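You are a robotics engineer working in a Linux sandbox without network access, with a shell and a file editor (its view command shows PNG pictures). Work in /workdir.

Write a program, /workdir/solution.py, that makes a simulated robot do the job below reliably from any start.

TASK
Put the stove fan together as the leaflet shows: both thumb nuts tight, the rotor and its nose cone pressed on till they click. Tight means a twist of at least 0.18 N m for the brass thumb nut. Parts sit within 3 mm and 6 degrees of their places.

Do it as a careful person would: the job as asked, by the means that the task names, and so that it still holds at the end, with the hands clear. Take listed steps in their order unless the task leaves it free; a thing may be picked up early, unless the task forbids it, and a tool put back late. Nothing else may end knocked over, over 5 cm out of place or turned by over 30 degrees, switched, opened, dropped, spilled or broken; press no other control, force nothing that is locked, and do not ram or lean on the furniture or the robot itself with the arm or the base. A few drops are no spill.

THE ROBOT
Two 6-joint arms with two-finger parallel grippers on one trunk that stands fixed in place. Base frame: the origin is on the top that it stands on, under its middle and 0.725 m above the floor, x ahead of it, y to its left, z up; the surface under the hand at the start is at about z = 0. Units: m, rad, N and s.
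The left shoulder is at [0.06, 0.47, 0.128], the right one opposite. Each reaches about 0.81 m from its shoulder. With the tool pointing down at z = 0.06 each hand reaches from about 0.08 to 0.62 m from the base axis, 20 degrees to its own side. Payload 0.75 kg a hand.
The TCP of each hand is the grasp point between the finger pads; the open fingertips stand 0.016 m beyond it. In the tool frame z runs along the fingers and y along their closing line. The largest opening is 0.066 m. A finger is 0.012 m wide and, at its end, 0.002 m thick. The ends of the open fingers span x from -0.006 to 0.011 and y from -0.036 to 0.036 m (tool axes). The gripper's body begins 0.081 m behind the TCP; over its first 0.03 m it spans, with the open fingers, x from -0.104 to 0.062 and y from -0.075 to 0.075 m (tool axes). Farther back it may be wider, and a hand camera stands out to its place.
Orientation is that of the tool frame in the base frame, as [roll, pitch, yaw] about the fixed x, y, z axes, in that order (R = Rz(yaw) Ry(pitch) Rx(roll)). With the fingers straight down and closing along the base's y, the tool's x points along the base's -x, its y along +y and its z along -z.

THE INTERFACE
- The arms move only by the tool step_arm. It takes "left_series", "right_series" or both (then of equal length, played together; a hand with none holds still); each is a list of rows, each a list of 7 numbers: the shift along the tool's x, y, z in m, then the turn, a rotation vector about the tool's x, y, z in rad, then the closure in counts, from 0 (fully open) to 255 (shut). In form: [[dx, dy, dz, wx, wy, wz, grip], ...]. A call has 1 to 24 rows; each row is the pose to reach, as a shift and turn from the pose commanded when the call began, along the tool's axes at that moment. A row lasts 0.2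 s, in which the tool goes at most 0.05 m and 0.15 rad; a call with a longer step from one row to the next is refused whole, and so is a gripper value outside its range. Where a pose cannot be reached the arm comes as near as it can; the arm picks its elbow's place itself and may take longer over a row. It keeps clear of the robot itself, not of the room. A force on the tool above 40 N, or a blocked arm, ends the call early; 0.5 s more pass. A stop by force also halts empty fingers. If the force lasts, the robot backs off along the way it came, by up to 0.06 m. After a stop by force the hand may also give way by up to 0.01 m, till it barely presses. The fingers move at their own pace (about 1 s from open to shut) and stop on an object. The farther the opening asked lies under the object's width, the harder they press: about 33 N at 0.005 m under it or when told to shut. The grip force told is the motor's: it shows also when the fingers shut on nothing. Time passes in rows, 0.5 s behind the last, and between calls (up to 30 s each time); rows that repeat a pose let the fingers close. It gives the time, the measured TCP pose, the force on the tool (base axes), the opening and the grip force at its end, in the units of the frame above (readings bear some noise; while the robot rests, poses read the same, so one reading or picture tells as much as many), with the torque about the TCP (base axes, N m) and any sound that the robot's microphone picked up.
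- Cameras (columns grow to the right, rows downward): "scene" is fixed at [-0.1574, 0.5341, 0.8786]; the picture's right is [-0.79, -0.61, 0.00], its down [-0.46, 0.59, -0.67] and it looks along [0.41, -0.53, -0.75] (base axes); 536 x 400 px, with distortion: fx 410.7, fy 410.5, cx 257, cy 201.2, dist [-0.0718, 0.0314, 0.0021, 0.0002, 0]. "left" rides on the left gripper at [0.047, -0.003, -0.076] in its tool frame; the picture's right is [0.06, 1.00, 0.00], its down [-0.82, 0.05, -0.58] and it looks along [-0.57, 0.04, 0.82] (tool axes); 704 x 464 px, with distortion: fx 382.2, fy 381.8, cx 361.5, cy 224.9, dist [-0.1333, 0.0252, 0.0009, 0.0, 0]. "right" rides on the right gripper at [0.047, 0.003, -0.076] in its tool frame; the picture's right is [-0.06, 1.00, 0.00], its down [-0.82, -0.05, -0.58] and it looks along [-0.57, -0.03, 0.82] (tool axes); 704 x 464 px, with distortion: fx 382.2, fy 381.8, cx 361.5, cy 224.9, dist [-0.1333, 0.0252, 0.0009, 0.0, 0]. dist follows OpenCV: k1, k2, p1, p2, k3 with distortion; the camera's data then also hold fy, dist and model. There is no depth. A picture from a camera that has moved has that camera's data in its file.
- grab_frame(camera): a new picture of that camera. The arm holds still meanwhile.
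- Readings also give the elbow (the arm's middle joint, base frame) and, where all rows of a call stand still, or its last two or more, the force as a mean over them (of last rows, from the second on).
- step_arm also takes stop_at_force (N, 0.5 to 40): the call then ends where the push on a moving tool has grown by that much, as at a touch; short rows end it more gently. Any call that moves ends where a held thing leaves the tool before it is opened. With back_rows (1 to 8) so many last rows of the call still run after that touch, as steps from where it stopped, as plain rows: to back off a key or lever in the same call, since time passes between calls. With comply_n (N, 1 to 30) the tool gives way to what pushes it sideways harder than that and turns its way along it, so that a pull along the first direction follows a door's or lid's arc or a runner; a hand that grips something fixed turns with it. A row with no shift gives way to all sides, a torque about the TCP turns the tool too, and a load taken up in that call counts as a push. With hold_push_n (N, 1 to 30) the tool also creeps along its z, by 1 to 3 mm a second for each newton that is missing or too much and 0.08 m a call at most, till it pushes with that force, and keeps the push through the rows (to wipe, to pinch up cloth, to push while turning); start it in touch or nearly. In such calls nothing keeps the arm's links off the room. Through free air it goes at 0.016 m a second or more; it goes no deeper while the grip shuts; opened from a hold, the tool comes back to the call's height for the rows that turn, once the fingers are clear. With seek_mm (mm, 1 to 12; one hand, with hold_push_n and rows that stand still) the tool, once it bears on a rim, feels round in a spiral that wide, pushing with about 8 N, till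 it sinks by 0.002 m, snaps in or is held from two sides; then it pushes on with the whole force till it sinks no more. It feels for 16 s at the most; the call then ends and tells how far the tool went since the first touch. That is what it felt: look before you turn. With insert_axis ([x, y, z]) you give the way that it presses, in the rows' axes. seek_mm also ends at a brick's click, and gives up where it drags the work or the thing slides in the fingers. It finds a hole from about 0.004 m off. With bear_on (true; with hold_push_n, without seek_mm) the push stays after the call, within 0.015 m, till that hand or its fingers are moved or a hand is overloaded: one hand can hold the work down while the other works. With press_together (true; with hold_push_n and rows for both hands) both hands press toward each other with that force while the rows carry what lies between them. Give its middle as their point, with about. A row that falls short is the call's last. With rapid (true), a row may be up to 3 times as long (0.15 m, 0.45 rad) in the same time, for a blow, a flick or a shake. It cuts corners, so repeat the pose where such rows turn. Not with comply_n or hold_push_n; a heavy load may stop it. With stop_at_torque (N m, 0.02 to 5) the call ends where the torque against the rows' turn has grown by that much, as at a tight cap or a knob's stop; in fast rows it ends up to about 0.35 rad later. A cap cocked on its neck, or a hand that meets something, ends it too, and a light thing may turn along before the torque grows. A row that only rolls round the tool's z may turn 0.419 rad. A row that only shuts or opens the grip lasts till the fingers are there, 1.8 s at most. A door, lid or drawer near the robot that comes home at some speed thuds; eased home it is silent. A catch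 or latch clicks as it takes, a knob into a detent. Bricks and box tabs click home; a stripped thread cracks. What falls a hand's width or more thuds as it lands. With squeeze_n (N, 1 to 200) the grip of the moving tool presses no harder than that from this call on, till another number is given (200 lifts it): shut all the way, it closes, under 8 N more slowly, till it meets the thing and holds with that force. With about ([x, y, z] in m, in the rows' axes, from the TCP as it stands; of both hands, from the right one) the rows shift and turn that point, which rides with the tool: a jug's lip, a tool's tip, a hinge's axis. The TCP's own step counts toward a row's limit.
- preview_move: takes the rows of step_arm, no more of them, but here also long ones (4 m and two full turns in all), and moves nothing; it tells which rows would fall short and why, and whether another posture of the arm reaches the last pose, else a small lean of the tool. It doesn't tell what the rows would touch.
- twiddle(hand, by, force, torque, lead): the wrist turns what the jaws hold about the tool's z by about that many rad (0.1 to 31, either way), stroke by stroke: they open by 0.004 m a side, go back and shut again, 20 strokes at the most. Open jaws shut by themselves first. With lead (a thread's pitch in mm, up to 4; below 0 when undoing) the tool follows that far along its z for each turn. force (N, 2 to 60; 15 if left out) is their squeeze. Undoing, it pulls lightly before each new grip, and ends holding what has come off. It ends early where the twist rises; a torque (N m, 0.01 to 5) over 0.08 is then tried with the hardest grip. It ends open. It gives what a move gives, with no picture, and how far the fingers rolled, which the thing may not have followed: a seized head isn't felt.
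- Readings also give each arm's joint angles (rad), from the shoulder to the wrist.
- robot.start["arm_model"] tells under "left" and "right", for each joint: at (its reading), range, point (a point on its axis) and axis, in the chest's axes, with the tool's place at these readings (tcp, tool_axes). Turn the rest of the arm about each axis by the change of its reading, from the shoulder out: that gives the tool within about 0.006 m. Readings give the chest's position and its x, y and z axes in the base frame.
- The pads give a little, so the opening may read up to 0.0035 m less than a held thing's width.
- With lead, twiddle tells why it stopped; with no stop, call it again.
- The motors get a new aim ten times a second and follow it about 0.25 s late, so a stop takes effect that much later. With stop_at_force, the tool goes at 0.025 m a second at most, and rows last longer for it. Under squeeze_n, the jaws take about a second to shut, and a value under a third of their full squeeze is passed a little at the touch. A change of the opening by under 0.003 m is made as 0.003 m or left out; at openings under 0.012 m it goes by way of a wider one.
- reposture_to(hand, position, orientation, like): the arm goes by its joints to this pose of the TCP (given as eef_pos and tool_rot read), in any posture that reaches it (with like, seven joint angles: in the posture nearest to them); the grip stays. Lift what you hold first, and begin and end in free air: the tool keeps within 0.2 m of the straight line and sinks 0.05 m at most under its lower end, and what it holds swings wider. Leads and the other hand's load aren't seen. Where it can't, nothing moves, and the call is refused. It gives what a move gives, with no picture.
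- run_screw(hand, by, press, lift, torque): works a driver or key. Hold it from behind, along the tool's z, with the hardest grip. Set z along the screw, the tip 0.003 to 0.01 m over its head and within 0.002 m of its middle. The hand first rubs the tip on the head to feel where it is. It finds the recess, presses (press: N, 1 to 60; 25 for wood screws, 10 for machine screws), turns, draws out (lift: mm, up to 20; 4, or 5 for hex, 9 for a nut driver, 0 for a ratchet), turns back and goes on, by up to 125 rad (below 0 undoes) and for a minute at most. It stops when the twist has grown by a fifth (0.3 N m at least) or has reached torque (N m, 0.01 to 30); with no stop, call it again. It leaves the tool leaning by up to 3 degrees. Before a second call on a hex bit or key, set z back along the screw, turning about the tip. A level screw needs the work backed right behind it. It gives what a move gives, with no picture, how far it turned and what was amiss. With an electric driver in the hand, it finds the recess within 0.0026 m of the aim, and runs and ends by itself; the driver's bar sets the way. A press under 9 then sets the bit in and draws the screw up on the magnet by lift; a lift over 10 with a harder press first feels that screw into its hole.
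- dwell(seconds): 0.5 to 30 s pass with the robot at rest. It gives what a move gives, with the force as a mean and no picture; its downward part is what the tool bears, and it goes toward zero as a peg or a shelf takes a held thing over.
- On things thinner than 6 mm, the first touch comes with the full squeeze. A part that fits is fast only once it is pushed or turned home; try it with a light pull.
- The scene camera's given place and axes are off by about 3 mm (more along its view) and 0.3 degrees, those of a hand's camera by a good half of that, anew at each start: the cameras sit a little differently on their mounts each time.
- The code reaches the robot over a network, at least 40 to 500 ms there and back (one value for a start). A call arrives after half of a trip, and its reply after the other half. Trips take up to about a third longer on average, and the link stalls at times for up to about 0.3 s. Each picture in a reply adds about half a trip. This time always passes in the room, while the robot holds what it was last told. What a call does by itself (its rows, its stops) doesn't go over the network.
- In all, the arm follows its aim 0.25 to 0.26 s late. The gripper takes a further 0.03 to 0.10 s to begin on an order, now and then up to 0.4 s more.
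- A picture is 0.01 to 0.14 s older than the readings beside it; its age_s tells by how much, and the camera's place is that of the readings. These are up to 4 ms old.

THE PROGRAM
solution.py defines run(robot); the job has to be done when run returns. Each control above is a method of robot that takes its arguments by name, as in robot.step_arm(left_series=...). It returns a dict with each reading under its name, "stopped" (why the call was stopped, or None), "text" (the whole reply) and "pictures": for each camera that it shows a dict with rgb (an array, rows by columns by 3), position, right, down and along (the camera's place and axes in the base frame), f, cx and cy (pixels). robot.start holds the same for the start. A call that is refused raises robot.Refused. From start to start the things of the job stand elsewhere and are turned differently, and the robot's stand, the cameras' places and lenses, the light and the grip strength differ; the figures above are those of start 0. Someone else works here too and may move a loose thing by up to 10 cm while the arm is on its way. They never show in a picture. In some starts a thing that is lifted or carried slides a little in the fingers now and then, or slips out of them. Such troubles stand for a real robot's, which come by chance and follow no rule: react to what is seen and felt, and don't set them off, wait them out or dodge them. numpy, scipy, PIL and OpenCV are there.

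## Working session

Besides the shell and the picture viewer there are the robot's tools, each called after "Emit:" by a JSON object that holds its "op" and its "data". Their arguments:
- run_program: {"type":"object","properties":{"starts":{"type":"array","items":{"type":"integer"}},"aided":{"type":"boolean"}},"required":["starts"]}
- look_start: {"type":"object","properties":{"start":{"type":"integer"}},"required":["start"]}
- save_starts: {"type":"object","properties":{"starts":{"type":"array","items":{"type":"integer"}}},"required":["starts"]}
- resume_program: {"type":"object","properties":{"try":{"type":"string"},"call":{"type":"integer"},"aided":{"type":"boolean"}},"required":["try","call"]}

Start 0 reads:
time_s: 0.0
left_eef_pos: [0.2893, 0.0306, 0.2497]
left_tool_rot: [3.127, -0.007, 3.14]
left_force: [-1.4, 1.0, -0.9]
left_ft_torque: [-0.01, 0.03, -0.01]
left_width: 0.0659
left_grip_force: 0.0
left_joint angles: [1.091, 0.602, 0.0, 0.602, 0.0, 1.955, 1.087]
left_elbow: [0.161, 0.276, 0.342]
right_eef_pos: [0.3345, -0.341, 0.2735]
right_tool_rot: [-3.142, -0.013, -3.142]
right_force: [0.0, 0.4, -0.1]
right_ft_torque: [0.0, 0.0, -0.03]
right_width: 0.0659
right_grip_force: 0.1
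right_joint angles: [0.436, -0.171, 0.0, 1.609, 0.005, 1.714, 0.435]
right_elbow: [0.0668, -0.467, 0.4341]
chest position: [0.0001, -0.0, 0.1278]
chest axes: [[1.0, -0.0002, 0.0], [0.0002, 1.0, 0.0], [0.0, 0.0, 1.0]]
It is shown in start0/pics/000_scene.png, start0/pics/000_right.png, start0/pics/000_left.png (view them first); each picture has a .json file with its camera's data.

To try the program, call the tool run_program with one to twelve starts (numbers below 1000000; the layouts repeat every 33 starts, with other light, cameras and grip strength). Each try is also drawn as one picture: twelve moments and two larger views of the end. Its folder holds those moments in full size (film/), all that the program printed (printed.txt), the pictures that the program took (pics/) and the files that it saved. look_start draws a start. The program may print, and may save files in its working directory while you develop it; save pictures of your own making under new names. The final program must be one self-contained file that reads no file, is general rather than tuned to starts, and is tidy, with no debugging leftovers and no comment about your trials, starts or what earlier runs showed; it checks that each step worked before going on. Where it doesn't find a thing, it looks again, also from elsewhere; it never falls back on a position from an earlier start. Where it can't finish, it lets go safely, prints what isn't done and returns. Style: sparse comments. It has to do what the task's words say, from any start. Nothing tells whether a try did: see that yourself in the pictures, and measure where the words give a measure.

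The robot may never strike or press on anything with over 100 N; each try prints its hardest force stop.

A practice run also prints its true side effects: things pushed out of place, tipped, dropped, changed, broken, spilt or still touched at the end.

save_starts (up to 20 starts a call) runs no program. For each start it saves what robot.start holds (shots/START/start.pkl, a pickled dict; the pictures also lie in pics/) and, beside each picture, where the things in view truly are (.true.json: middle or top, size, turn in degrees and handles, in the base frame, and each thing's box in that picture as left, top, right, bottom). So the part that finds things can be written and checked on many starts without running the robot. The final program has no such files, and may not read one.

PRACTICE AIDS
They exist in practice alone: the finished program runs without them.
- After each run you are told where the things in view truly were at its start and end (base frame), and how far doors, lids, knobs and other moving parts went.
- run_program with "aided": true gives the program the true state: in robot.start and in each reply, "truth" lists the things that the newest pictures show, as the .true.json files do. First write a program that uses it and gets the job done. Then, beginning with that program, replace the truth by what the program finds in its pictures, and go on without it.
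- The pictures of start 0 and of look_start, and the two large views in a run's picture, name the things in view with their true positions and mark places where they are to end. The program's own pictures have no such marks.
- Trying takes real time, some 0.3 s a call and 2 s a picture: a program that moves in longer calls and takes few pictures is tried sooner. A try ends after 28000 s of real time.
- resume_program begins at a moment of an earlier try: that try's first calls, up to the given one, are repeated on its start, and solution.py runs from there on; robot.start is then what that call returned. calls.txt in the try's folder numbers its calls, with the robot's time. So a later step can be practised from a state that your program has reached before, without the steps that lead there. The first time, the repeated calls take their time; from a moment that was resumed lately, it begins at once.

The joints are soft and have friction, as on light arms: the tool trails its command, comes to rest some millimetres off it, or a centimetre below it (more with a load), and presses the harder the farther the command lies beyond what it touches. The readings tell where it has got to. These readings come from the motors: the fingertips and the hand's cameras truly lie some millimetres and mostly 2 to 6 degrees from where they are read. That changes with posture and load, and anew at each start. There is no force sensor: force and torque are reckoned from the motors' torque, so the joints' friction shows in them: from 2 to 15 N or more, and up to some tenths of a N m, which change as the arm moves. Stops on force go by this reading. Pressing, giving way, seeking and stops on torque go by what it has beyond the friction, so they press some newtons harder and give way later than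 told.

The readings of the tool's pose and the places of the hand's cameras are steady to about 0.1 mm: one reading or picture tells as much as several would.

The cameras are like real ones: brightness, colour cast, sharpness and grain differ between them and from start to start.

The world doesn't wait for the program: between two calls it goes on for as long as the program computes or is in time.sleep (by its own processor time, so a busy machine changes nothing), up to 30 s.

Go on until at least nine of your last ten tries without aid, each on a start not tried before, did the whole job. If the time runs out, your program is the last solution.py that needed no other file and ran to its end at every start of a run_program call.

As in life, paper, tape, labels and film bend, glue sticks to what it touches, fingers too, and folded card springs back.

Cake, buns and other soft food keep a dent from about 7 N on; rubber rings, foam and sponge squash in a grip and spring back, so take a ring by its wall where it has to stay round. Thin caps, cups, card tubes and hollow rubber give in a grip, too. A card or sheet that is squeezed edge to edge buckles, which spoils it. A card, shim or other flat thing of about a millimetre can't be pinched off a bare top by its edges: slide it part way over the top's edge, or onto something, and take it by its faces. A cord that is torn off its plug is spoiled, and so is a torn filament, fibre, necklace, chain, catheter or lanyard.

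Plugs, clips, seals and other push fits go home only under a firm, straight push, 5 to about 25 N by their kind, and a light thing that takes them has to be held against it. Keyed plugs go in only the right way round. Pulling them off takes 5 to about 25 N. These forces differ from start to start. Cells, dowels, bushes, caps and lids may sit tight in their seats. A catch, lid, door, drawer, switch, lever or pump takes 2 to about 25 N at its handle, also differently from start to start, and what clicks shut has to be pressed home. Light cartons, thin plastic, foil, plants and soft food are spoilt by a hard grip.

```bash
cd /workdir; ls -laR . | head -50; cat start0/pics/*.json; nproc; free -g; python3 -c "import cv2, scipy, numpy; print(cv2.__version__, scipy.__version__, numpy.__version__)"
```

```text
.:
total 16
drwxr-xr-x  4 agent agent 4096 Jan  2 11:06 .
drwxr-xr-x 22 root  root  4096 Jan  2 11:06 ..
drwxr-xr-x  2 agent agent 4096 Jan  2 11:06 pics
drwxr-xr-x  3 agent agent 4096 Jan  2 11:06 start0

./pics:
total 8
drwxr-xr-x 2 agent agent 4096 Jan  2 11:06 .
drwxr-xr-x 4 agent agent 4096 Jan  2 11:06 ..

./start0:
total 12
drwxr-xr-x 3 agent agent 4096 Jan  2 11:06 .
drwxr-xr-x 4 agent agent 4096 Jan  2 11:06 ..
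drwxr-xr-x 2 agent agent 4096 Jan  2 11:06 pics

./start0/pics:
total 1240
drwxr-xr-x 2 agent agent   4096 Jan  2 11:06 .
drwxr-xr-x 3 agent agent   4096 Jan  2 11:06 ..
-rw-r--r-- 1 agent agent    273 Jan  1  1970 000_left.json
-rw-r--r-- 1 agent agent 500757 Jan  1  1970 000_left.png
-rw-r--r-- 1 agent agent    274 Jan  1  1970 000_right.json
-rw-r--r-- 1 agent agent 398975 Jan  1  1970 000_right.png
-rw-r--r-- 1 agent agent    278 Jan  1  1970 000_scene.json
-rw-r--r-- 1 agent agent 342512 Jan  1  1970 000_scene.png
{"position": [0.2443, 0.0266, 0.3259], "right": [-0.0578, 0.9982, 0.0163], "down": [0.8204, 0.0382, 0.5706], "along": [0.5689, 0.0464, -0.8211], "f": 382.2, "cx": 361.5, "cy": 224.9, "fy": 381.8, "dist": [-0.1333, 0.0252, 0.0009, 0.0, 0], "model": "radial", "age_s": 0.036}{"position": [0.289, -0.3381, 0.3499], "right": [0.0599, 0.9982, 0.0005], "down": [0.8231, -0.0497, 0.5658], "along": [0.5648, -0.0335, -0.8245], "f": 382.2, "cx": 361.5, "cy": 224.9, "fy": 381.8, "dist": [-0.1333, 0.0252, 0.0009, 0.0, 0], "model": "radial", "age_s": 0.028}{"position": [-0.1574, 0.5341, 0.8786], "right": [-0.7907, -0.6122, 0.0], "down": [-0.4569, 0.5902, -0.6654], "along": [0.4074, -0.5262, -0.7465], "f": 410.7, "cx": 257.0, "cy": 201.2, "fy": 410.5, "dist": [-0.0718, 0.0314, 0.0021, 0.0002, 0], "model": "radial", "age_s": 0.039}2
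               total        used        free      shared  buff/cache   available
Mem:               3           0           3           0           0           3
Swap:              0           0           0
4.12.0 1.16.1 2.3.5
```

View /workdir/start0/pics/000_scene.png

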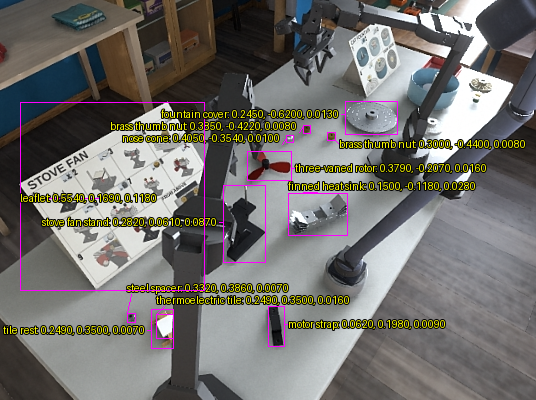

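View /workdir/start0/pics/000_right.png

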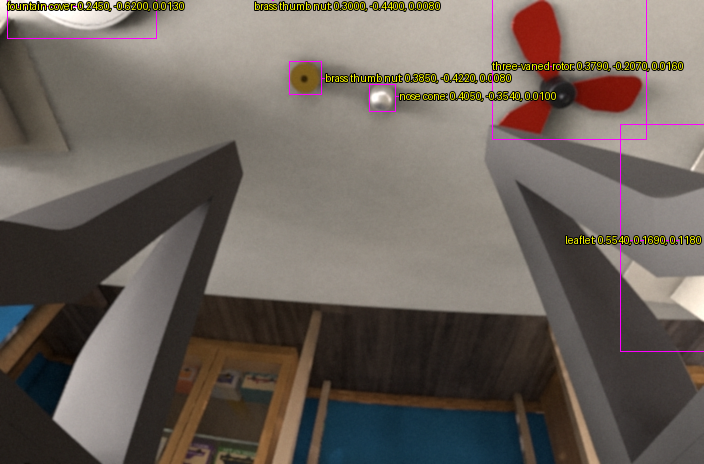

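View /workdir/start0/pics/000_left.png

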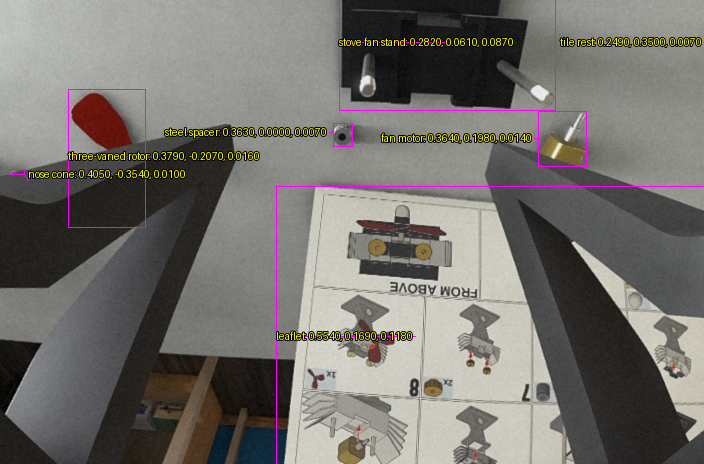

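Emit:
{"op": "save_starts", "data": {"starts": [0,1,2,3,4,5,6,7,8,9,10,11,12,13,14,15,16,17,18,19]}}

```text
shots/0: start.pkl, pics/000_scene.true.json, pics/000_right.true.json, pics/000_left.true.json
shots/1: start.pkl, pics/000_scene.true.json, pics/000_right.true.json, pics/000_left.true.json
shots/2: start.pkl, pics/000_scene.true.json, pics/000_right.true.json, pics/000_left.true.json
shots/3: start.pkl, pics/000_scene.true.json, pics/000_right.true.json, pics/000_left.true.json
shots/4: start.pkl, pics/000_scene.true.json, pics/000_right.true.json, pics/000_left.true.json
shots/5: start.pkl, pics/000_scene.true.json, pics/000_right.true.json, pics/000_left.true.json
shots/6: start.pkl, pics/000_scene.true.json, pics/000_right.true.json, pics/000_left.true.json
shots/7: start.pkl, pics/000_scene.true.json, pics/000_right.true.json, pics/000_left.true.json
shots/8: start.pkl, pics/000_scene.true.json, pics/000_right.true.json, pics/000_left.true.json
shots/9: start.pkl, pics/000_scene.true.json, pics/000_right.true.json, pics/000_left.true.json
shots/10: start.pkl, pics/000_scene.true.json, pics/000_right.true.json, pics/000_left.true.json
shots/11: start.pkl, pics/000_scene.true.json, pics/000_right.true.json, pics/000_left.true.json
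shots/12: start.pkl, pics/000_scene.true.json, pics/000_right.true.json, pics/000_left.true.json
shots/13: start.pkl, pics/000_scene.true.json, pics/000_right.true.json, pics/000_left.true.json
shots/14: start.pkl, pics/000_scene.true.json, pics/000_right.true.json, pics/000_left.true.json
shots/15: start.pkl, pics/000_scene.true.json, pics/000_right.true.json, pics/000_left.true.json
shots/16: start.pkl, pics/000_scene.true.json, pics/000_right.true.json, pics/000_left.true.json
shots/17: start.pkl, pics/000_scene.true.json, pics/000_right.true.json, pics/000_left.true.json
shots/18: start.pkl, pics/000_scene.true.json, pics/000_right.true.json, pics/000_left.true.json
shots/19: start.pkl, pics/000_scene.true.json, pics/000_right.true.json, pics/000_left.true.json
```

Emit:
{"op": "look_start", "data": {"start": 1}}

```text
time_s: 0.0
left_eef_pos: [0.3342, 0.1185, 0.2511]
left_tool_rot: [3.131, -0.007, -3.14]
left_force: [-0.7, 0.5, -0.3]
left_ft_torque: [-0.04, -0.02, 0.01]
left_width: 0.066
left_grip_force: 0.0
left_joint angles: [0.909, 0.332, 0.0, 1.044, 0.0, 1.778, 0.909]
left_elbow: [0.155, 0.349, 0.3921]
right_eef_pos: [0.322, -0.1486, 0.2522]
right_tool_rot: [-3.131, -0.007, 3.14]
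right_force: [0.2, -0.9, -0.6]
right_ft_torque: [0.01, 0.0, -0.01]
right_width: 0.066
right_grip_force: 0.1
right_joint angles: [0.887, 0.208, 0.0, 1.22, 0.0, 1.726, 0.888]
right_elbow: [0.1361, -0.3772, 0.4089]
chest position: [0.0001, 0.0001, 0.128]
chest axes: [[1.0, -0.0002, 0.0], [0.0002, 1.0, 0.0], [0.0, 0.0, 1.0]]
pictures: runs/002_start1/pics/000_scene.png, runs/002_start1/pics/000_right.png, runs/002_start1/pics/000_left.png
```

```bash
cd /workdir; ls -R shots/0 runs; python3 -c "
import json
for c in ['scene','left','right']:
    d=json.load(open(f'shots/0/pics/000_{c}.true.json'))
    print(c, type(d))
    for t in (d if isinstance(d,list) else d.items()): print(t)
"
python3 -c "
import pickle
d=pickle.load(open('shots/0/start.pkl','rb'))
for k,v in d.items():
    if k=='pictures':
        for c,p in v.items(): print(c,{a:(b if a!='rgb' else b.shape) for a,b in p.items()})
    else: print(k,repr(v))
"
```

```text
runs:
002_start1

runs/002_start1:
pics

runs/002_start1/pics:
000_left.json
000_left.png
000_right.json
000_right.png
000_scene.json
000_scene.png

shots/0:
pics
start.pkl

shots/0/pics:
000_left.json
000_left.png
000_left.true.json
000_right.json
000_right.png
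000_right.true.json
000_scene.json
000_scene.png
000_scene.true.json
scene <class 'dict'>
('time_s', 0.0)
('things', [{'name': 'stove fan stand', 'centre': [0.282, 0.061, 0.087], 'size': [0.12, 0.085, 0.175], 'yaw': 88.0, 'tilt': 0, 'foot_top_z': [0.0, 0.175], 'box': [223, 185, 265, 262]}, {'name': 'thermoelectric tile', 'centre': [0.249, 0.35, 0.016], 'size': [0.04, 0.04, 0.004], 'yaw': -110.0, 'tilt': 0, 'foot_top_z': [0.014, 0.018], 'box': [156, 314, 173, 338]}, {'name': 'finned heat sink', 'centre': [0.15, -0.118, 0.028], 'size': [0.16, 0.04, 0.057], 'yaw': -118.0, 'tilt': 0, 'foot_top_z': [0.0, 0.057], 'box': [288, 193, 347, 235]}, {'name': 'fan motor', 'centre': [0.364, 0.198, 0.014], 'size': [0.028, 0.028, 0.053], 'yaw': -104.0, 'tilt': 90, 'foot_top_z': [0.0, 0.028]}, {'name': 'motor strap', 'centre': [0.062, 0.198, 0.009], 'size': [0.092, 0.022, 0.019], 'yaw': 134.0, 'tilt': 0, 'foot_top_z': [0.0, 0.019], 'box': [268, 306, 284, 346]}, {'name': 'steel spacer', 'centre': [0.332, 0.386, 0.007], 'size': [0.015, 0.015, 0.014], 'yaw': -125.0, 'tilt': 0, 'foot_top_z': [0.0, 0.014], 'box': [127, 313, 135, 322]}, {'name': 'steel spacer', 'centre': [0.363, 0.0, 0.007], 'size': [0.015, 0.015, 0.014], 'yaw': 90.0, 'tilt': 0, 'foot_top_z': [0.0, 0.014]}, {'name': 'brass thumb nut', 'centre': [0.385, -0.422, 0.008], 'size': [0.026, 0.026, 0.016], 'yaw': -171.0, 'tilt': 0, 'foot_top_z': [0.0, 0.016], 'box': [303, 125, 310, 133]}, {'name': 'brass thumb nut', 'centre': [0.3, -0.44, 0.008], 'size': [0.026, 0.026, 0.016], 'yaw': -34.0, 'tilt': 0, 'foot_top_z': [0.0, 0.016], 'box': [327, 132, 335, 140]}, {'name': 'three-vaned rotor', 'centre': [0.379, -0.207, 0.016], 'size': [0.142, 0.126, 0.032], 'yaw': 120.0, 'tilt': 0, 'foot_top_z': [0.0, 0.032], 'box': [247, 151, 291, 180]}, {'name':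 'nose cone', 'centre': [0.405, -0.354, 0.01], 'size': [0.022, 0.022, 0.019], 'yaw': 176.0, 'tilt': 0, 'foot_top_z': [0.0, 0.019], 'box': [286, 135, 293, 142]}, {'name': 'leaflet', 'centre': [0.554, 0.169, 0.118], 'size': [0.42, 0.235, 0.236], 'yaw': -96.0, 'tilt': 0, 'foot_top_z': [0.0, 0.236], 'box': [20, 102, 204, 290]}, {'name': 'fountain cover', 'centre': [0.245, -0.62, 0.013], 'size': [0.176, 0.176, 0.026], 'yaw': -90.0, 'tilt': 0, 'foot_top_z': [0.0, 0.026], 'box': [345, 101, 397, 134]}, {'name': 'tile rest', 'centre': [0.249, 0.35, 0.007], 'size': [0.06, 0.07, 0.014], 'yaw': -110.0, 'tilt': 0, 'foot_top_z': [0.0, 0.014], 'box': [151, 309, 173, 348]}])
left <class 'dict'>
('time_s', 0.0)
('things', [{'name': 'stove fan stand', 'centre': [0.282, 0.061, 0.087], 'size': [0.12, 0.085, 0.175], 'yaw': 88.0, 'tilt': 0, 'foot_top_z': [0.0, 0.175], 'box': [339, -27, 555, 110]}, {'name': 'thermoelectric tile', 'centre': [0.249, 0.35, 0.016], 'size': [0.04, 0.04, 0.004], 'yaw': -110.0, 'tilt': 0, 'foot_top_z': [0.014, 0.018]}, {'name': 'finned heat sink', 'centre': [0.15, -0.118, 0.028], 'size': [0.16, 0.04, 0.057], 'yaw': -118.0, 'tilt': 0, 'foot_top_z': [0.0, 0.057]}, {'name': 'fan motor', 'centre': [0.364, 0.198, 0.014], 'size': [0.028, 0.028, 0.053], 'yaw': -104.0, 'tilt': 90, 'foot_top_z': [0.0, 0.028], 'box': [538, 111, 586, 166]}, {'name': 'motor strap', 'centre': [0.062, 0.198, 0.009], 'size': [0.092, 0.022, 0.019], 'yaw': 134.0, 'tilt': 0, 'foot_top_z': [0.0, 0.019]}, {'name': 'steel spacer', 'centre': [0.332, 0.386, 0.007], 'size': [0.015, 0.015, 0.014], 'yaw': -125.0, 'tilt': 0, 'foot_top_z': [0.0, 0.014]}, {'name': 'steel spacer', 'centre': [0.363, 0.0, 0.007], 'size': [0.015, 0.015, 0.014], 'yaw': 90.0, 'tilt': 0, 'foot_top_z': [0.0, 0.014], 'box': [333, 123, 352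, 146]}, {'name': 'brass thumb nut', 'centre': [0.385, -0.422, 0.008], 'size': [0.026, 0.026, 0.016], 'yaw': -171.0, 'tilt': 0, 'foot_top_z': [0.0, 0.016]}, {'name': 'brass thumb nut', 'centre': [0.3, -0.44, 0.008], 'size': [0.026, 0.026, 0.016], 'yaw': -34.0, 'tilt': 0, 'foot_top_z': [0.0, 0.016]}, {'name': 'three-vaned rotor', 'centre': [0.379, -0.207, 0.016], 'size': [0.142, 0.126, 0.032], 'yaw': 120.0, 'tilt': 0, 'foot_top_z': [0.0, 0.032], 'box': [68, 89, 145, 227]}, {'name': 'nose cone', 'centre': [0.405, -0.354, 0.01], 'size': [0.022, 0.022, 0.019], 'yaw': 176.0, 'tilt': 0, 'foot_top_z': [0.0, 0.019], 'box': [9, 169, 24, 174]}, {'name': 'leaflet', 'centre': [0.554, 0.169, 0.118], 'size': [0.42, 0.235, 0.236], 'yaw': -96.0, 'tilt': 0, 'foot_top_z': [0.0, 0.236], 'box': [276, 186, 733, 489]}, {'name': 'fountain cover', 'centre': [0.245, -0.62, 0.013], 'size': [0.176, 0.176, 0.026], 'yaw': -90.0, 'tilt': 0, 'foot_top_z': [0.0, 0.026]}, {'name': 'tile rest', 'centre': [0.249, 0.35, 0.007], 'size': [0.06, 0.07, 0.014], 'yaw': -110.0, 'tilt': 0, 'foot_top_z': [0.0, 0.014], 'box': [710, 29, 731, 52]}])
right <class 'dict'>
('time_s', 0.0)
('things', [{'name': 'stove fan stand', 'centre': [0.282, 0.061, 0.087], 'size': [0.12, 0.085, 0.175], 'yaw': 88.0, 'tilt': 0, 'foot_top_z': [0.0, 0.175]}, {'name': 'thermoelectric tile', 'centre': [0.249, 0.35, 0.016], 'size': [0.04, 0.04, 0.004], 'yaw': -110.0, 'tilt': 0, 'foot_top_z': [0.014, 0.018]}, {'name': 'finned heat sink', 'centre': [0.15, -0.118, 0.028], 'size': [0.16, 0.04, 0.057], 'yaw': -118.0, 'tilt': 0, 'foot_top_z': [0.0, 0.057]}, {'name': 'fan motor', 'centre': [0.364, 0.198, 0.014], 'size': [0.028, 0.028, 0.053], 'yaw': -104.0, 'tilt': 90, 'foot_top_z': [0.0, 0.028]}, {'name': 'motor strap', 'centre': [0.062, 0.198, 0.009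], 'size': [0.092, 0.022, 0.019], 'yaw': 134.0, 'tilt': 0, 'foot_top_z': [0.0, 0.019]}, {'name': 'steel spacer', 'centre': [0.332, 0.386, 0.007], 'size': [0.015, 0.015, 0.014], 'yaw': -125.0, 'tilt': 0, 'foot_top_z': [0.0, 0.014]}, {'name': 'steel spacer', 'centre': [0.363, 0.0, 0.007], 'size': [0.015, 0.015, 0.014], 'yaw': 90.0, 'tilt': 0, 'foot_top_z': [0.0, 0.014]}, {'name': 'brass thumb nut', 'centre': [0.385, -0.422, 0.008], 'size': [0.026, 0.026, 0.016], 'yaw': -171.0, 'tilt': 0, 'foot_top_z': [0.0, 0.016], 'box': [289, 61, 321, 94]}, {'name': 'brass thumb nut', 'centre': [0.3, -0.44, 0.008], 'size': [0.026, 0.026, 0.016], 'yaw': -34.0, 'tilt': 0, 'foot_top_z': [0.0, 0.016], 'box': [254, -39, 292, -8]}, {'name': 'three-vaned rotor', 'centre': [0.379, -0.207, 0.016], 'size': [0.142, 0.126, 0.032], 'yaw': 120.0, 'tilt': 0, 'foot_top_z': [0.0, 0.032], 'box': [492, -3, 646, 139]}, {'name': 'nose cone', 'centre': [0.405, -0.354, 0.01], 'size': [0.022, 0.022, 0.019], 'yaw': 176.0, 'tilt': 0, 'foot_top_z': [0.0, 0.019], 'box': [369, 84, 395, 111]}, {'name': 'leaflet', 'centre': [0.554, 0.169, 0.118], 'size': [0.42, 0.235, 0.236], 'yaw': -96.0, 'tilt': 0, 'foot_top_z': [0.0, 0.236], 'box': [620, 124, 737, 351]}, {'name': 'fountain cover', 'centre': [0.245, -0.62, 0.013], 'size': [0.176, 0.176, 0.026], 'yaw': -90.0, 'tilt': 0, 'foot_top_z': [0.0, 0.026], 'box': [7, -30, 156, 38]}, {'name': 'tile rest', 'centre': [0.249, 0.35, 0.007], 'size': [0.06, 0.07, 0.014], 'yaw': -110.0, 'tilt': 0, 'foot_top_z': [0.0, 0.014]}])
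stopped None
text 'time_s: 0.0\nleft_eef_pos: [0.2893, 0.0306, 0.2497]\nleft_tool_rot: [3.127, -0.007, 3.14]\nleft_force: [-1.4, 1.0, -0.9]\nleft_ft_torque: [-0.01, 0.03, -0.01]\nleft_width: 0.0659\nleft_grip_force: 0.0\nleft_joint angles: [1.091, 0.602, 0.0, 0.602, 0.0, 1.955, 1.087]\nleft_elbow: [0.161, 0.276, 0.342]\nright_eef_pos: [0.3345, -0.341, 0.2735]\nright_tool_rot: [-3.142, -0.013, -3.142]\nright_force: [0.0, 0.4, -0.1]\nright_ft_torque: [0.0, 0.0, -0.03]\nright_width: 0.0659\nright_grip_force: 0.1\nright_joint angles: [0.436, -0.171, 0.0, 1.609, 0.005, 1.714, 0.435]\nright_elbow: [0.0668, -0.467, 0.4341]\nchest position: [0.0001, -0.0, 0.1278]\nchest axes: [[1.0, -0.0002, 0.0], [0.0002, 1.0, 0.0], [0.0, 0.0, 1.0]]'
time_s 0.0
left_eef_pos [0.2893, 0.0306, 0.2497]
left_tool_rot [3.127, -0.007, 3.14]
left_force [-1.4, 1.0, -0.9]
left_ft_torque [-0.01, 0.03, -0.01]
left_width 0.0659
left_grip_force 0.0
left_joint angles [1.091, 0.602, 0.0, 0.602, 0.0, 1.955, 1.087]
left_elbow [0.161, 0.276, 0.342]
right_eef_pos [0.3345, -0.341, 0.2735]
right_tool_rot [-3.142, -0.013, -3.142]
right_force [0.0, 0.4, -0.1]
right_ft_torque [0.0, 0.0, -0.03]
right_width 0.0659
right_grip_force 0.1
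right_joint angles [0.436, -0.171, 0.0, 1.609, 0.005, 1.714, 0.435]
right_elbow [0.0668, -0.467, 0.4341]
chest position [0.0001, -0.0, 0.1278]
chest axes [[1.0, -0.0002, 0.0], [0.0002, 1.0, 0.0], [0.0, 0.0, 1.0]]
scene {'position': array([-0.1574,  0.5341,  0.8786]), 'right': array([-0.7907, -0.6122,  0.    ]), 'down': array([-0.4569,  0.5902, -0.6654]), 'along': array([ 0.4074, -0.5262, -0.7465]), 'f': 410.7, 'cx': 257.0, 'cy': 201.2, 'fy': 410.5, 'dist': array([-0.0718,  0.0314,  0.0021,  0.0002,  0.    ]), 'model': 'radial', 'age_s': 0.039, 'rgb': (400, 536, 3)}
right {'position': array([ 0.289 , -0.3381,  0.3499]), 'right': array([5.990e-02, 9.982e-01, 5.000e-04]), 'down': array([ 0.8231, -0.0497,  0.5658]), 'along': array([ 0.5648, -0.0335, -0.8245]), 'f': 382.2, 'cx': 361.5, 'cy': 224.9, 'fy': 381.8, 'dist': array([-0.1333,  0.0252,  0.0009,  0.    ,  0.    ]), 'model': 'radial', 'age_s': 0.028, 'rgb': (464, 704, 3)}
left {'position': array([0.2443, 0.0266, 0.3259]), 'right': array([-0.0578,  0.9982,  0.0163]), 'down': array([0.8204, 0.0382, 0.5706]), 'along': array([ 0.5689,  0.0464, -0.8211]), 'f': 382.2, 'cx': 361.5, 'cy': 224.9, 'fy': 381.8, 'dist': array([-0.1333,  0.0252,  0.0009,  0.    ,  0.    ]), 'model': 'radial', 'age_s': 0.036, 'rgb': (464, 704, 3)}
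arm_model {'left': {'at': [1.09013, 0.60144, 0.0, 0.60179, -0.00035, 1.95494, 1.08769], 'range': [[-3.05433, 3.05433], [-1.81514, 1.22173], [0.0, 0.0], [0.03491, 3.10669], [-3.05433, 3.05433], [-1.8326, 2.19911], [-3.05433, 3.05433]], 'point': [[0.06, 0.47, -0.048], [0.06, 0.47, 0.0], [0.06, 0.47, 0.0], [0.1612, 0.276, 0.2137], [0.2475, 0.1105, 0.2856], [0.2906, 0.0277, 0.3215], [0.2899, 0.0293, 0.2168]], 'axis': [[0.0, 0.0, -1.0], [0.8867, 0.4624, 0.0], [0.0, 0.0, 0.0], [0.8867, 0.4624, 0.0], [-0.4315, 0.8274, -0.3595], [0.8866, 0.4626, 0.0004], [0.0072, -0.0147, 0.9999]], 'slides': [False, False, False, False, False, False, False], 'tcp': [0.2893, 0.0307, 0.1218], 'tool_axes': [[-1.0, 0.0014, 0.0065], [0.0015, 0.9999, 0.0147], [-0.0064, 0.0147, -0.9999]]}, 'right': {'at': [0.43598, -0.17017, 0.0, 1.60954, 0.00524, 1.71322, 0.43529], 'range': [[-3.05433, 3.05433], [-1.81514, 1.22173], [0.0, 0.0], [0.03491, 3.10669], [-3.05433, 3.05433], [-1.8326, 2.19911], [-3.05433, 3.05433]], 'point': [[0.06, -0.47, -0.048], [0.06, -0.47, 0.0], [0.06, -0.47, 0.0], [0.0671, -0.4667, 0.3058], [0.2469, -0.3829, 0.332], [0.3367, -0.3411, 0.3451], [0.3355, -0.3411, 0.2404]], 'axis': [[0.0, 0.0, 1.0], [-0.4223, 0.9065, 0.0], [0.0, 0.0, 0.0], [-0.4223, 0.9065, 0.0], [0.8986, 0.4187, 0.131], [-0.4229, 0.9062, 0.0051], [-0.0121, 0.0, -0.9999]], 'slides': [False, False, False, False, False, False, False], 'tcp': [0.3344, -0.3411, 0.1454], 'tool_axes': [[-0.9999, -0.0006, 0.0113], [-0.0006, 1.0, 0.0], [-0.0113, 0.0, -0.9999]]}}
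```

Emit:
{"op": "save_starts", "data": {"starts": [20,21,22,23,24,25,26,27,28,29,30,31,32]}}

```text
shots/20: start.pkl, pics/000_scene.true.json, pics/000_right.true.json, pics/000_left.true.json
shots/21: start.pkl, pics/000_scene.true.json, pics/000_right.true.json, pics/000_left.true.json
shots/22: start.pkl, pics/000_scene.true.json, pics/000_right.true.json, pics/000_left.true.json
shots/23: start.pkl, pics/000_scene.true.json, pics/000_right.true.json, pics/000_left.true.json
shots/24: start.pkl, pics/000_scene.true.json, pics/000_right.true.json, pics/000_left.true.json
shots/25: start.pkl, pics/000_scene.true.json, pics/000_right.true.json, pics/000_left.true.json
shots/26: start.pkl, pics/000_scene.true.json, pics/000_right.true.json, pics/000_left.true.json
shots/27: start.pkl, pics/000_scene.true.json, pics/000_right.true.json, pics/000_left.true.json
shots/28: start.pkl, pics/000_scene.true.json, pics/000_right.true.json, pics/000_left.true.json
shots/29: start.pkl, pics/000_scene.true.json, pics/000_right.true.json, pics/000_left.true.json
shots/30: start.pkl, pics/000_scene.true.json, pics/000_right.true.json, pics/000_left.true.json
shots/31: start.pkl, pics/000_scene.true.json, pics/000_right.true.json, pics/000_left.true.json
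shots/32: start.pkl, pics/000_scene.true.json, pics/000_right.true.json, pics/000_left.true.json
```

View /workdir/runs/002_start1/pics/000_scene.png

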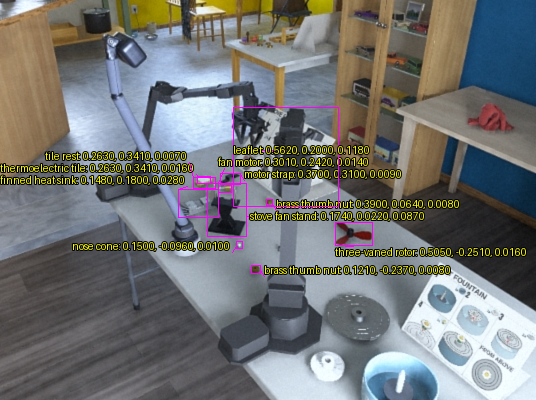

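```bash
cd /workdir; mkdir -p dev view; cat > dev/layouts.py <<'E'
import json,pickle,numpy as np,cv2
from collections import defaultdict
for s in range(33):
    d=json.load(open(f'shots/{s}/pics/000_scene.true.json'))
    st=pickle.load(open(f'shots/{s}/start.pkl','rb'))
    print('==',s,'cam',st['pictures']['scene']['position'],round(st['pictures']['scene']['f']),st['pictures']['scene']['rgb'].shape,st['pictures']['left']['rgb'].shape,st['pictures']['left']['f'],'L',st['left_eef_pos'],'R',st['right_eef_pos'])
    print('   ','; '.join(f"{t['name'].split()[-1]} {t['centre'][0]:.2f},{t['centre'][1]:.2f} {t['yaw']:.0f}"+(f" t{t['tilt']}" if t['tilt'] else '') for t in d['things']))
E
python3 dev/layouts.py
cat > dev/mont.py <<'E'
import cv2,numpy as np,sys
def mont(ims,cols,w=None):
    if w: ims=[cv2.resize(i,(w,int(i.shape[0]*w/i.shape[1])),interpolation=cv2.INTER_AREA if w<i.shape[1] else cv2.INTER_CUBIC) for i in ims]
    H=max(i.shape[0] for i in ims);W=max(i.shape[1] for i in ims)
    rows=(len(ims)+cols-1)//cols
    o=np.zeros((rows*H,cols*W,3),np.uint8)
    for k,i in enumerate(ims):
        o[k//cols*H:k//cols*H+i.shape[0],k%cols*W:k%cols*W+i.shape[1]]=i
    return o
if __name__=='__main__':
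    out,cols,w=sys.argv[1],int(sys.argv[2]),int(sys.argv[3])
    ims=[]
    for f in sys.argv[4:]:
        i=cv2.imread(f); cv2.putText(i,f[-30:].replace('pics/',''),(3,14),0,0.45,(0,255,255),1); ims.append(i)
    cv2.imwrite(out,mont(ims,cols,w or None))
E
python3 dev/mont.py view/m1.png 3 0 shots/{0,1,2,3,4,5,6,7,8}/pics/000_scene.png
```

```text
== 0 cam [-0.1574  0.5341  0.8786] 411 (400, 536, 3) (464, 704, 3) 382.2 L [0.2893, 0.0306, 0.2497] R [0.3345, -0.341, 0.2735]
    stand 0.28,0.06 88; tile 0.25,0.35 -110; sink 0.15,-0.12 -118; motor 0.36,0.20 -104 t90; strap 0.06,0.20 134; spacer 0.33,0.39 -125; spacer 0.36,0.00 90; nut 0.39,-0.42 -171; nut 0.30,-0.44 -34; rotor 0.38,-0.21 120; cone 0.41,-0.35 176; leaflet 0.55,0.17 -96; cover 0.24,-0.62 -90; rest 0.25,0.35 -110
== 1 cam [-0.5767 -1.2544  1.0469] 508 (400, 536, 3) (464, 704, 3) 382.2 L [0.3342, 0.1185, 0.2511] R [0.322, -0.1486, 0.2522]
    stand 0.17,0.02 133; tile 0.26,0.34 -90; sink 0.15,0.18 177; motor 0.30,0.24 -120 t90; strap 0.37,0.31 12; spacer 0.41,-0.02 -61; spacer 0.25,-0.19 150; nut 0.39,0.06 14; nut 0.12,-0.24 -26; rotor 0.51,-0.25 -14; cone 0.15,-0.10 -118; leaflet 0.56,0.20 -91; rest 0.26,0.34 -90
== 2 cam [-0.1214 -0.006   1.0235] 493 (400, 536, 3) (464, 704, 3) 382.2 L [0.3397, 0.1026, 0.251] R [0.2958, -0.1958, 0.3074]
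    stand 0.22,0.00 73; tile 0.24,0.32 -81; sink 0.36,0.05 -58; motor 0.27,0.17 -86 t90; strap 0.41,0.26 111; spacer 0.14,0.27 53; spacer 0.40,-0.11 60; nut 0.45,-0.12 36; nut 0.49,-0.17 -8; rotor 0.35,-0.27 92; cone 0.20,-0.38 125; leaflet 0.57,0.18 -89; rest 0.24,0.32 -81
== 3 cam [-0.158   0.1665  1.4821] 508 (400, 536, 3) (464, 704, 3) 382.2 L [0.3961, 0.4695, 0.2476] R [0.4131, -0.3418, 0.2524]
    stand 0.21,-0.26 -13; tile 0.19,0.21 -66; sink 0.25,0.03 -171; motor 0.28,0.10 -119 t90; strap 0.38,0.12 -87; spacer 0.38,0.27 64; spacer 0.43,-0.06 -54; nut 0.19,-0.37 -73; nut 0.34,-0.10 121; rotor 0.47,-0.33 -91; cone 0.28,-0.17 120; leaflet 0.57,0.18 -90; cover 0.24,-0.62 -90; rest 0.19,0.21 -66
== 4 cam [-0.2074 -0.4786  0.8671] 472 (400, 536, 3) (464, 704, 3) 382.2 L [0.2868, 0.048, 0.2754] R [0.3303, -0.2573, 0.2779]
    stand 0.49,-0.16 102; tile 0.20,0.32 -111; sink 0.15,0.02 -4; motor 0.34,0.19 -114 t90; strap 0.35,0.32 -117; spacer 0.36,-0.11 78; spacer 0.35,-0.28 -81; nut 0.32,-0.22 78; nut 0.26,-0.01 169; rotor 0.25,-0.35 177; cone 0.29,-0.12 13; leaflet 0.57,0.18 -94; rest 0.20,0.32 -111
== 5 cam [-0.06   -0.0592  1.0727] 508 (400, 536, 3) (464, 704, 3) 382.2 L [0.3415, 0.0952, 0.2515] R [0.3226, -0.267, 0.2868]
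    stand 0.30,-0.03 51; tile 0.23,0.15 -105; sink 0.44,-0.20 -164; motor 0.37,0.10 -86 t90; strap 0.37,0.28 178; spacer 0.28,0.35 -45; spacer 0.30,0.10 -104; nut 0.42,-0.31 -98; nut 0.24,-0.15 -85; rotor 0.25,-0.26 10; cone 0.41,-0.43 42; rest 0.23,0.15 -105; leaflet 0.56,0.11 -88
== 6 cam [-0.4694  0.6862  0.9902] 508 (400, 536, 3) (464, 704, 3) 382.2 L [0.3352, 0.1161, 0.2511] R [0.3308, -0.127, 0.2502]
    stand 0.19,0.03 -1; tile 0.17,0.33 -86; sink 0.25,0.18 49; motor 0.37,0.10 -91 t90; strap 0.25,0.36 94; spacer 0.31,0.06 27; spacer 0.18,-0.37 -159; nut 0.33,-0.44 -50; nut 0.50,-0.12 -135; rotor 0.35,-0.21 -167; cone 0.58,-0.17 -59; leaflet 0.56,0.18 -88; rest 0.17,0.33 -86
== 7 cam [-0.0274  0.919   0.3902] 508 (400, 536, 3) (464, 704, 3) 382.2 L [0.3483, 0.2324, 0.2517] R [0.2887, -0.032, 0.2494]
    stand 0.17,0.01 25; tile 0.27,0.30 -111; sink 0.23,0.16 -46; motor 0.40,0.13 -66 t90; strap 0.34,0.40 21; spacer 0.36,-0.06 -145; spacer 0.49,-0.23 -42; nut 0.09,-0.22 55; nut 0.37,0.08 -155; rotor 0.32,-0.23 -169; cone 0.34,-0.01 167; rest 0.27,0.30 -111; leaflet 0.58,0.16 -89
== 8 cam [-0.1897 -0.3008  0.7935] 508 (400, 536, 3) (464, 704, 3) 382.2 L [0.3125, 0.1684, 0.2517] R [0.3359, -0.1144, 0.2514]
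    stand 0.34,-0.07 -155; tile 0.34,0.26 -122; sink 0.21,0.14 -140; motor 0.37,0.15 -95 t90; strap 0.24,0.40 41; spacer 0.27,0.03 49; spacer 0.34,0.06 -51; nut 0.33,0.10 -93; nut 0.27,-0.20 -126; rotor 0.14,-0.04 -84; cone 0.49,-0.07 -64; rest 0.34,0.26 -122; leaflet 0.55,0.19 -90
== 9 cam [-0.1748 -0.1628  1.4387] 508 (400, 536, 3) (464, 704, 3) 382.2 L [0.3062, 0.1793, 0.2516] R [0.324, -0.1434, 0.2518]
    stand 0.23,0.03 167; tile 0.19,0.30 -62; sink 0.11,0.17 -12; motor 0.39,0.18 -68 t90; strap 0.30,0.32 0; spacer 0.35,0.04 -4; spacer 0.10,-0.20 56; nut 0.46,-0.31 -111; nut 0.32,-0.11 -152; rotor 0.30,-0.25 -87; cone 0.18,-0.19 68; rest 0.19,0.30 -62; leaflet 0.57,0.18 -89
== 10 cam [-0.0586  0.2227  1.1744] 487 (400, 536, 3) (464, 704, 3) 382.2 L [0.2999, 0.4698, 0.3211] R [0.317, -0.2738, 0.3258]
    stand 0.21,0.12 28; tile 0.17,0.29 -93; sink 0.19,-0.12 -90; motor 0.37,0.16 -109 t90; strap 0.38,-0.01 -97; spacer 0.27,-0.09 -166; spacer 0.23,-0.23 160; nut 0.26,-0.15 55; nut 0.41,-0.26 146; rotor 0.47,-0.39 -39; cone 0.48,-0.23 143; rest 0.17,0.29 -93
== 11 cam [-0.5883 -0.8592  1.4556] 508 (400, 536, 3) (464, 704, 3) 382.2 L [0.3237, 0.1459, 0.251] R [0.3274, -0.1362, 0.2512]
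    stand 0.25,-0.01 15; tile 0.18,0.31 -126; sink 0.14,0.10 180; motor 0.37,0.11 -79 t90; strap 0.36,0.21 -92; spacer 0.36,-0.07 126; spacer 0.21,-0.10 -117; nut 0.21,-0.18 -140; nut 0.28,0.10 46; rotor 0.39,-0.29 -160; cone 0.25,-0.39 -58; leaflet 0.56,0.18 -95; rest 0.18,0.31 -126
== 12 cam [-0.0881  0.1002  1.1181] 380 (400, 536, 3) (464, 704, 3) 382.2 L [0.3008, 0.4696, 0.321] R [0.2945, -0.298, 0.3238]
    stand 0.19,-0.13 -87; tile 0.32,0.23 -61; sink 0.18,0.07 -142; motor 0.38,0.02 -122 t90; strap 0.03,0.15 104; spacer 0.23,0.35 -153; spacer 0.31,-0.43 -101; nut 0.32,-0.11 -92; nut 0.38,-0.09 -28; rotor 0.23,-0.32 -164; cone 0.43,-0.31 -63; rest 0.32,0.23 -61
== 13 cam [ 0.0147 -0.8587  0.4601] 508 (400, 536, 3) (464, 704, 3) 382.2 L [0.2892, 0.0308, 0.2502] R [0.2741, -0.2239, 0.3117]
    stand 0.26,-0.01 -139; tile 0.38,0.28 -117; sink 0.21,0.21 -3; motor 0.25,0.12 -58 t90; strap 0.23,0.40 -125; spacer 0.44,-0.12 39; spacer 0.41,-0.30 100; nut 0.57,-0.18 175; nut 0.45,-0.29 144; rotor 0.25,-0.26 81; cone 0.29,-0.42 -111; leaflet 0.57,0.16 -87; rest 0.38,0.28 -117
== 14 cam [-0.4988 -0.8898  0.8963] 508 (400, 536, 3) (464, 704, 3) 382.2 L [0.2904, 0.0164, 0.2506] R [0.2925, -0.201, 0.3094]
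    stand 0.31,-0.07 171; tile 0.22,0.24 -90; sink 0.12,0.03 87; motor 0.35,0.17 -53 t90; strap 0.34,0.26 -132; spacer 0.18,0.02 150; nut 0.28,-0.44 177; nut 0.32,-0.34 -129; rotor 0.36,-0.23 -86; cone 0.26,-0.38 -59; leaflet 0.54,0.13 -90; rest 0.22,0.24 -90
== 15 cam [-0.1759  0.1315  1.4394] 508 (400, 536, 3) (464, 704, 3) 382.2 L [0.2885, 0.0341, 0.2729] R [0.3063, -0.1794, 0.276]
    stand 0.21,-0.00 -95; tile 0.24,0.30 -58; sink 0.15,0.17 -3; motor 0.30,0.09 -113 t90; strap 0.38,0.23 -78; spacer 0.51,-0.16 -83; spacer 0.24,-0.33 167; nut 0.57,-0.16 -29; nut 0.17,-0.19 5; rotor 0.45,-0.41 176; cone 0.38,-0.21 -35; leaflet 0.55,0.20 -86; rest 0.24,0.30 -58
== 16 cam [-0.2019  0.4822  0.8614] 490 (400, 536, 3) (464, 704, 3) 382.2 L [0.3055, 0.1789, 0.2519] R [0.3302, -0.1274, 0.2507]
    stand 0.22,0.01 -89; tile 0.32,0.28 -116; sink 0.17,0.18 -57; motor 0.28,0.15 -87 t90; strap 0.18,0.35 -148; spacer 0.10,0.03 -176; spacer 0.15,0.03 -77; nut 0.33,-0.32 7; nut 0.31,-0.07 -18; rotor 0.09,-0.19 36; cone 0.20,-0.35 -34; rest 0.32,0.28 -116; leaflet 0.51,0.07 -92
== 17 cam [-0.0487 -0.2657  1.1028] 461 (400, 536, 3) (464, 704, 3) 382.2 L [0.2895, 0.0275, 0.2509] R [0.3932, -0.3293, 0.2525]
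    stand 0.37,-0.03 -6; tile 0.30,0.17 -106; sink 0.15,-0.08 172; motor 0.39,0.20 -76 t90; strap 0.32,0.28 26; spacer 0.22,0.03 150; spacer 0.31,-0.14 161; nut 0.43,-0.30 -49; nut 0.34,-0.19 -98; rotor 0.11,-0.29 -81; cone 0.34,-0.43 -153; rest 0.30,0.17 -106; leaflet 0.57,0.17 -90; cover 0.24,-0.62 -90
== 18 cam [-0.2382 -0.6845  0.534 ] 508 (400, 536, 3) (464, 704, 3) 382.2 L [0.3368, 0.1104, 0.2509] R [0.2976, -0.1916, 0.2811]
    stand 0.44,-0.10 176; tile 0.14,0.34 -114; sink 0.25,0.18 106; motor 0.35,0.17 -69 t90; strap 0.28,0.36 -69; spacer 0.32,0.27 107; spacer 0.28,-0.24 -169; nut 0.46,-0.27 96; nut 0.33,-0.36 164; rotor 0.07,-0.19 -83; cone 0.27,-0.02 144; leaflet 0.54,0.28 -91; rest 0.14,0.34 -114
== 19 cam [0.1011 0.8294 0.4958] 508 (400, 536, 3) (464, 704, 3) 382.2 L [0.3311, 0.1269, 0.2506] R [0.3148, -0.1636, 0.2922]
    stand 0.33,-0.06 -69; tile 0.32,0.30 -71; sink 0.20,0.14 -43; motor 0.36,0.18 -77 t90; strap 0.38,0.07 -31; spacer 0.54,-0.18 25; spacer 0.19,0.03 -17; nut 0.25,-0.16 -86; nut 0.19,-0.33 129; rotor 0.38,-0.24 -108; cone 0.49,-0.07 -164; rest 0.32,0.30 -71; leaflet 0.57,0.18 -88
== 20 cam [-0.2657  0.5457  0.9154] 440 (400, 536, 3) (464, 704, 3) 382.2 L [0.3958, 0.4707, 0.249] R [0.3132, -0.3492, 0.2527]
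    stand 0.30,-0.09 52; tile 0.24,0.25 -120; sink 0.20,0.11 -134; motor 0.33,0.15 -90 t90; strap 0.16,0.34 -35; spacer 0.33,-0.28 62; spacer 0.33,-0.23 134; nut 0.13,-0.13 177; nut 0.23,-0.43 -63; rotor 0.22,-0.32 95; cone 0.36,-0.52 86; rest 0.24,0.25 -120; leaflet 0.51,0.11 -91; cover 0.20,-0.67 -90
== 21 cam [-0.3428 -0.5028  0.6764] 508 (400, 536, 3) (464, 704, 3) 382.2 L [0.3095, 0.1731, 0.2521] R [0.2831, -0.0623, 0.2732]
    stand 0.37,0.03 -83; tile 0.28,0.31 -98; sink 0.14,0.16 -9; motor 0.36,0.24 -88 t90; strap 0.36,0.32 -97; spacer 0.41,0.33 -134; spacer 0.41,0.16 -113; nut 0.22,-0.01 -67; nut 0.44,-0.10 146; rotor 0.20,-0.15 26; cone 0.31,-0.28 102; rest 0.28,0.31 -98; leaflet 0.56,0.19 -88
== 22 cam [-0.091   0.0571  1.0253] 498 (400, 536, 3) (464, 704, 3) 382.2 L [0.3238, 0.1451, 0.2504] R [0.3256, -0.1398, 0.2495]
    stand 0.26,-0.02 -90; tile 0.17,0.23 -96; sink 0.26,0.15 -102; motor 0.37,0.23 -114 t90; strap 0.14,0.06 91; spacer 0.38,-0.09 171; spacer 0.36,0.02 105; nut 0.18,-0.14 16; nut 0.49,-0.08 -97; rotor 0.27,-0.34 -80; cone 0.19,-0.08 -90; leaflet 0.55,0.18 -93; rest 0.17,0.23 -96
== 23 cam [0.0436 0.5104 0.9754] 407 (400, 536, 3) (464, 704, 3) 382.2 L [0.2898, 0.0201, 0.2505] R [0.3605, -0.3907, 0.2523]
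    stand 0.20,-0.04 124; tile 0.26,0.35 -105; sink 0.19,0.10 -162; motor 0.38,0.14 -53 t90; strap 0.37,0.03 -52; spacer 0.27,0.28 -34; spacer 0.18,-0.24 -42; nut 0.36,-0.07 -75; nut 0.15,-0.35 -88; rotor 0.51,-0.22 -121; cone 0.24,-0.16 -112; cover 0.24,-0.62 -90; leaflet 0.57,0.24 -94; rest 0.26,0.35 -105
== 24 cam [-0.3693 -0.7853  1.0358] 508 (400, 536, 3) (464, 704, 3) 382.2 L [0.3506, 0.0553, 0.2501] R [0.3997, -0.3236, 0.2517]
    stand 0.18,-0.04 -78; tile 0.18,0.27 -70; sink 0.09,0.10 -18; motor 0.35,0.07 -81 t90; strap 0.35,0.19 -90; spacer 0.37,-0.07 4; nut 0.33,-0.34 -112; nut 0.43,-0.08 -16; rotor 0.31,-0.24 -175; cone 0.18,-0.33 -97; leaflet 0.56,0.19 -92; rest 0.18,0.27 -70; cover 0.24,-0.62 -90
== 25 cam [-0.1241 -0.063   1.1192] 398 (400, 536, 3) (464, 704, 3) 382.2 L [0.3964, 0.4702, 0.2727] R [0.2978, -0.3981, 0.2772]
    stand 0.31,-0.08 -142; tile 0.25,0.33 -89; sink 0.23,0.08 7; motor 0.39,0.21 -93 t90; strap 0.36,0.33 50; spacer 0.29,0.14 -4; spacer 0.25,-0.41 -118; nut 0.32,-0.34 -167; nut 0.08,-0.26 -125; rotor 0.48,-0.27 -93; cone 0.20,-0.46 -40; rest 0.25,0.33 -89; cover 0.24,-0.62 -90; leaflet 0.58,0.20 -89
== 26 cam [-0.1496 -0.0607  1.1175] 504 (400, 536, 3) (464, 704, 3) 382.2 L [0.3329, 0.1228, 0.2517] R [0.3238, -0.1447, 0.2508]
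    stand 0.16,-0.07 -121; tile 0.25,0.31 -88; sink 0.14,0.20 -75; motor 0.37,0.22 -91 t90; strap 0.39,0.44 70; spacer 0.24,0.38 -113; spacer 0.20,0.09 -179; nut 0.38,-0.11 6; nut 0.41,-0.36 93; rotor 0.36,-0.23 17; cone 0.20,-0.40 -64; leaflet 0.56,0.17 -93; rest 0.25,0.31 -88
== 27 cam [-0.2571  0.0451  1.4926] 508 (400, 536, 3) (464, 704, 3) 382.2 L [0.269, 0.1099, 0.2918] R [0.3254, -0.1403, 0.2508]
    stand 0.25,-0.07 -123; tile 0.31,0.34 -122; sink 0.27,0.18 84; motor 0.39,0.22 -66 t90; strap 0.40,0.35 -87; spacer 0.37,-0.01 0; spacer 0.10,-0.07 40; nut 0.21,-0.23 179; nut 0.05,-0.28 140; rotor 0.36,-0.38 -81; cone 0.43,-0.20 -37; rest 0.31,0.34 -122; leaflet 0.57,0.23 -89
== 28 cam [-0.1786 -0.1527  1.0575] 508 (400, 536, 3) (464, 704, 3) 382.2 L [0.2796, 0.0801, 0.2826] R [0.2947, -0.1971, 0.2784]
    stand 0.23,0.02 163; tile 0.18,0.38 -99; sink 0.12,0.20 -104; motor 0.30,0.24 -119 t90; strap 0.36,0.04 -154; spacer 0.12,0.03 178; spacer 0.34,-0.20 -146; nut 0.35,-0.25 113; nut 0.35,-0.08 -83; rotor 0.22,-0.15 -22; cone 0.29,-0.39 -129; leaflet 0.56,0.20 -89; rest 0.18,0.38 -99
== 29 cam [-0.1413 -0.0906  1.0643] 499 (400, 536, 3) (464, 704, 3) 382.2 L [0.3449, 0.0841, 0.2498] R [0.301, -0.1884, 0.3019]
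    stand 0.33,0.04 111; tile 0.21,0.33 -102; sink 0.15,0.09 -125; motor 0.32,0.20 -108 t90; strap 0.34,0.34 -124; spacer 0.23,0.21 81; spacer 0.49,-0.20 111; nut 0.56,-0.09 25; nut 0.40,-0.44 -150; rotor 0.28,-0.21 125; cone 0.50,-0.36 -1; leaflet 0.56,0.16 -91; rest 0.21,0.33 -102
== 30 cam [-0.0855 -0.0052  1.079 ] 471 (400, 536, 3) (464, 704, 3) 382.2 L [0.3344, 0.1178, 0.2517] R [0.325, -0.1416, 0.2512]
    stand 0.12,-0.08 95; tile 0.26,0.31 -102; sink 0.10,0.21 -176; motor 0.29,0.13 -94 t90; strap 0.27,0.19 157; spacer 0.18,0.07 -179; spacer 0.24,0.02 -76; nut 0.43,-0.09 152; nut 0.29,-0.02 35; rotor 0.16,-0.27 91; cone 0.41,-0.28 -65; leaflet 0.53,0.19 -90; rest 0.26,0.31 -102
== 31 cam [-0.1474 -0.0913  1.0386] 496 (400, 536, 3) (464, 704, 3) 382.2 L [0.3328, 0.1233, 0.2515] R [0.313, -0.1661, 0.2516]
    stand 0.19,-0.07 62; tile 0.17,0.21 -102; sink 0.09,0.09 178; motor 0.28,0.13 -53 t90; strap 0.34,0.35 102; spacer 0.27,0.07 -133; spacer 0.34,-0.03 63; nut 0.42,-0.20 52; nut 0.30,-0.40 151; rotor 0.23,-0.25 159; cone 0.56,-0.11 -76; leaflet 0.56,0.15 -89; rest 0.17,0.21 -102
== 32 cam [-0.1693  0.2149  1.4764] 508 (400, 536, 3) (464, 704, 3) 382.2 L [0.3498, 0.0605, 0.2505] R [0.3388, -0.2454, 0.2526]
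    stand 0.24,-0.04 159; tile 0.19,0.34 -107; sink 0.12,0.23 175; motor 0.27,0.14 -71 t90; strap 0.14,0.12 -54; spacer 0.35,0.06 82; spacer 0.23,-0.25 170; nut 0.27,-0.46 99; nut 0.25,-0.32 26; rotor 0.38,-0.41 -13; cone 0.23,-0.17 -90; leaflet 0.56,0.14 -94; rest 0.19,0.34 -107
```

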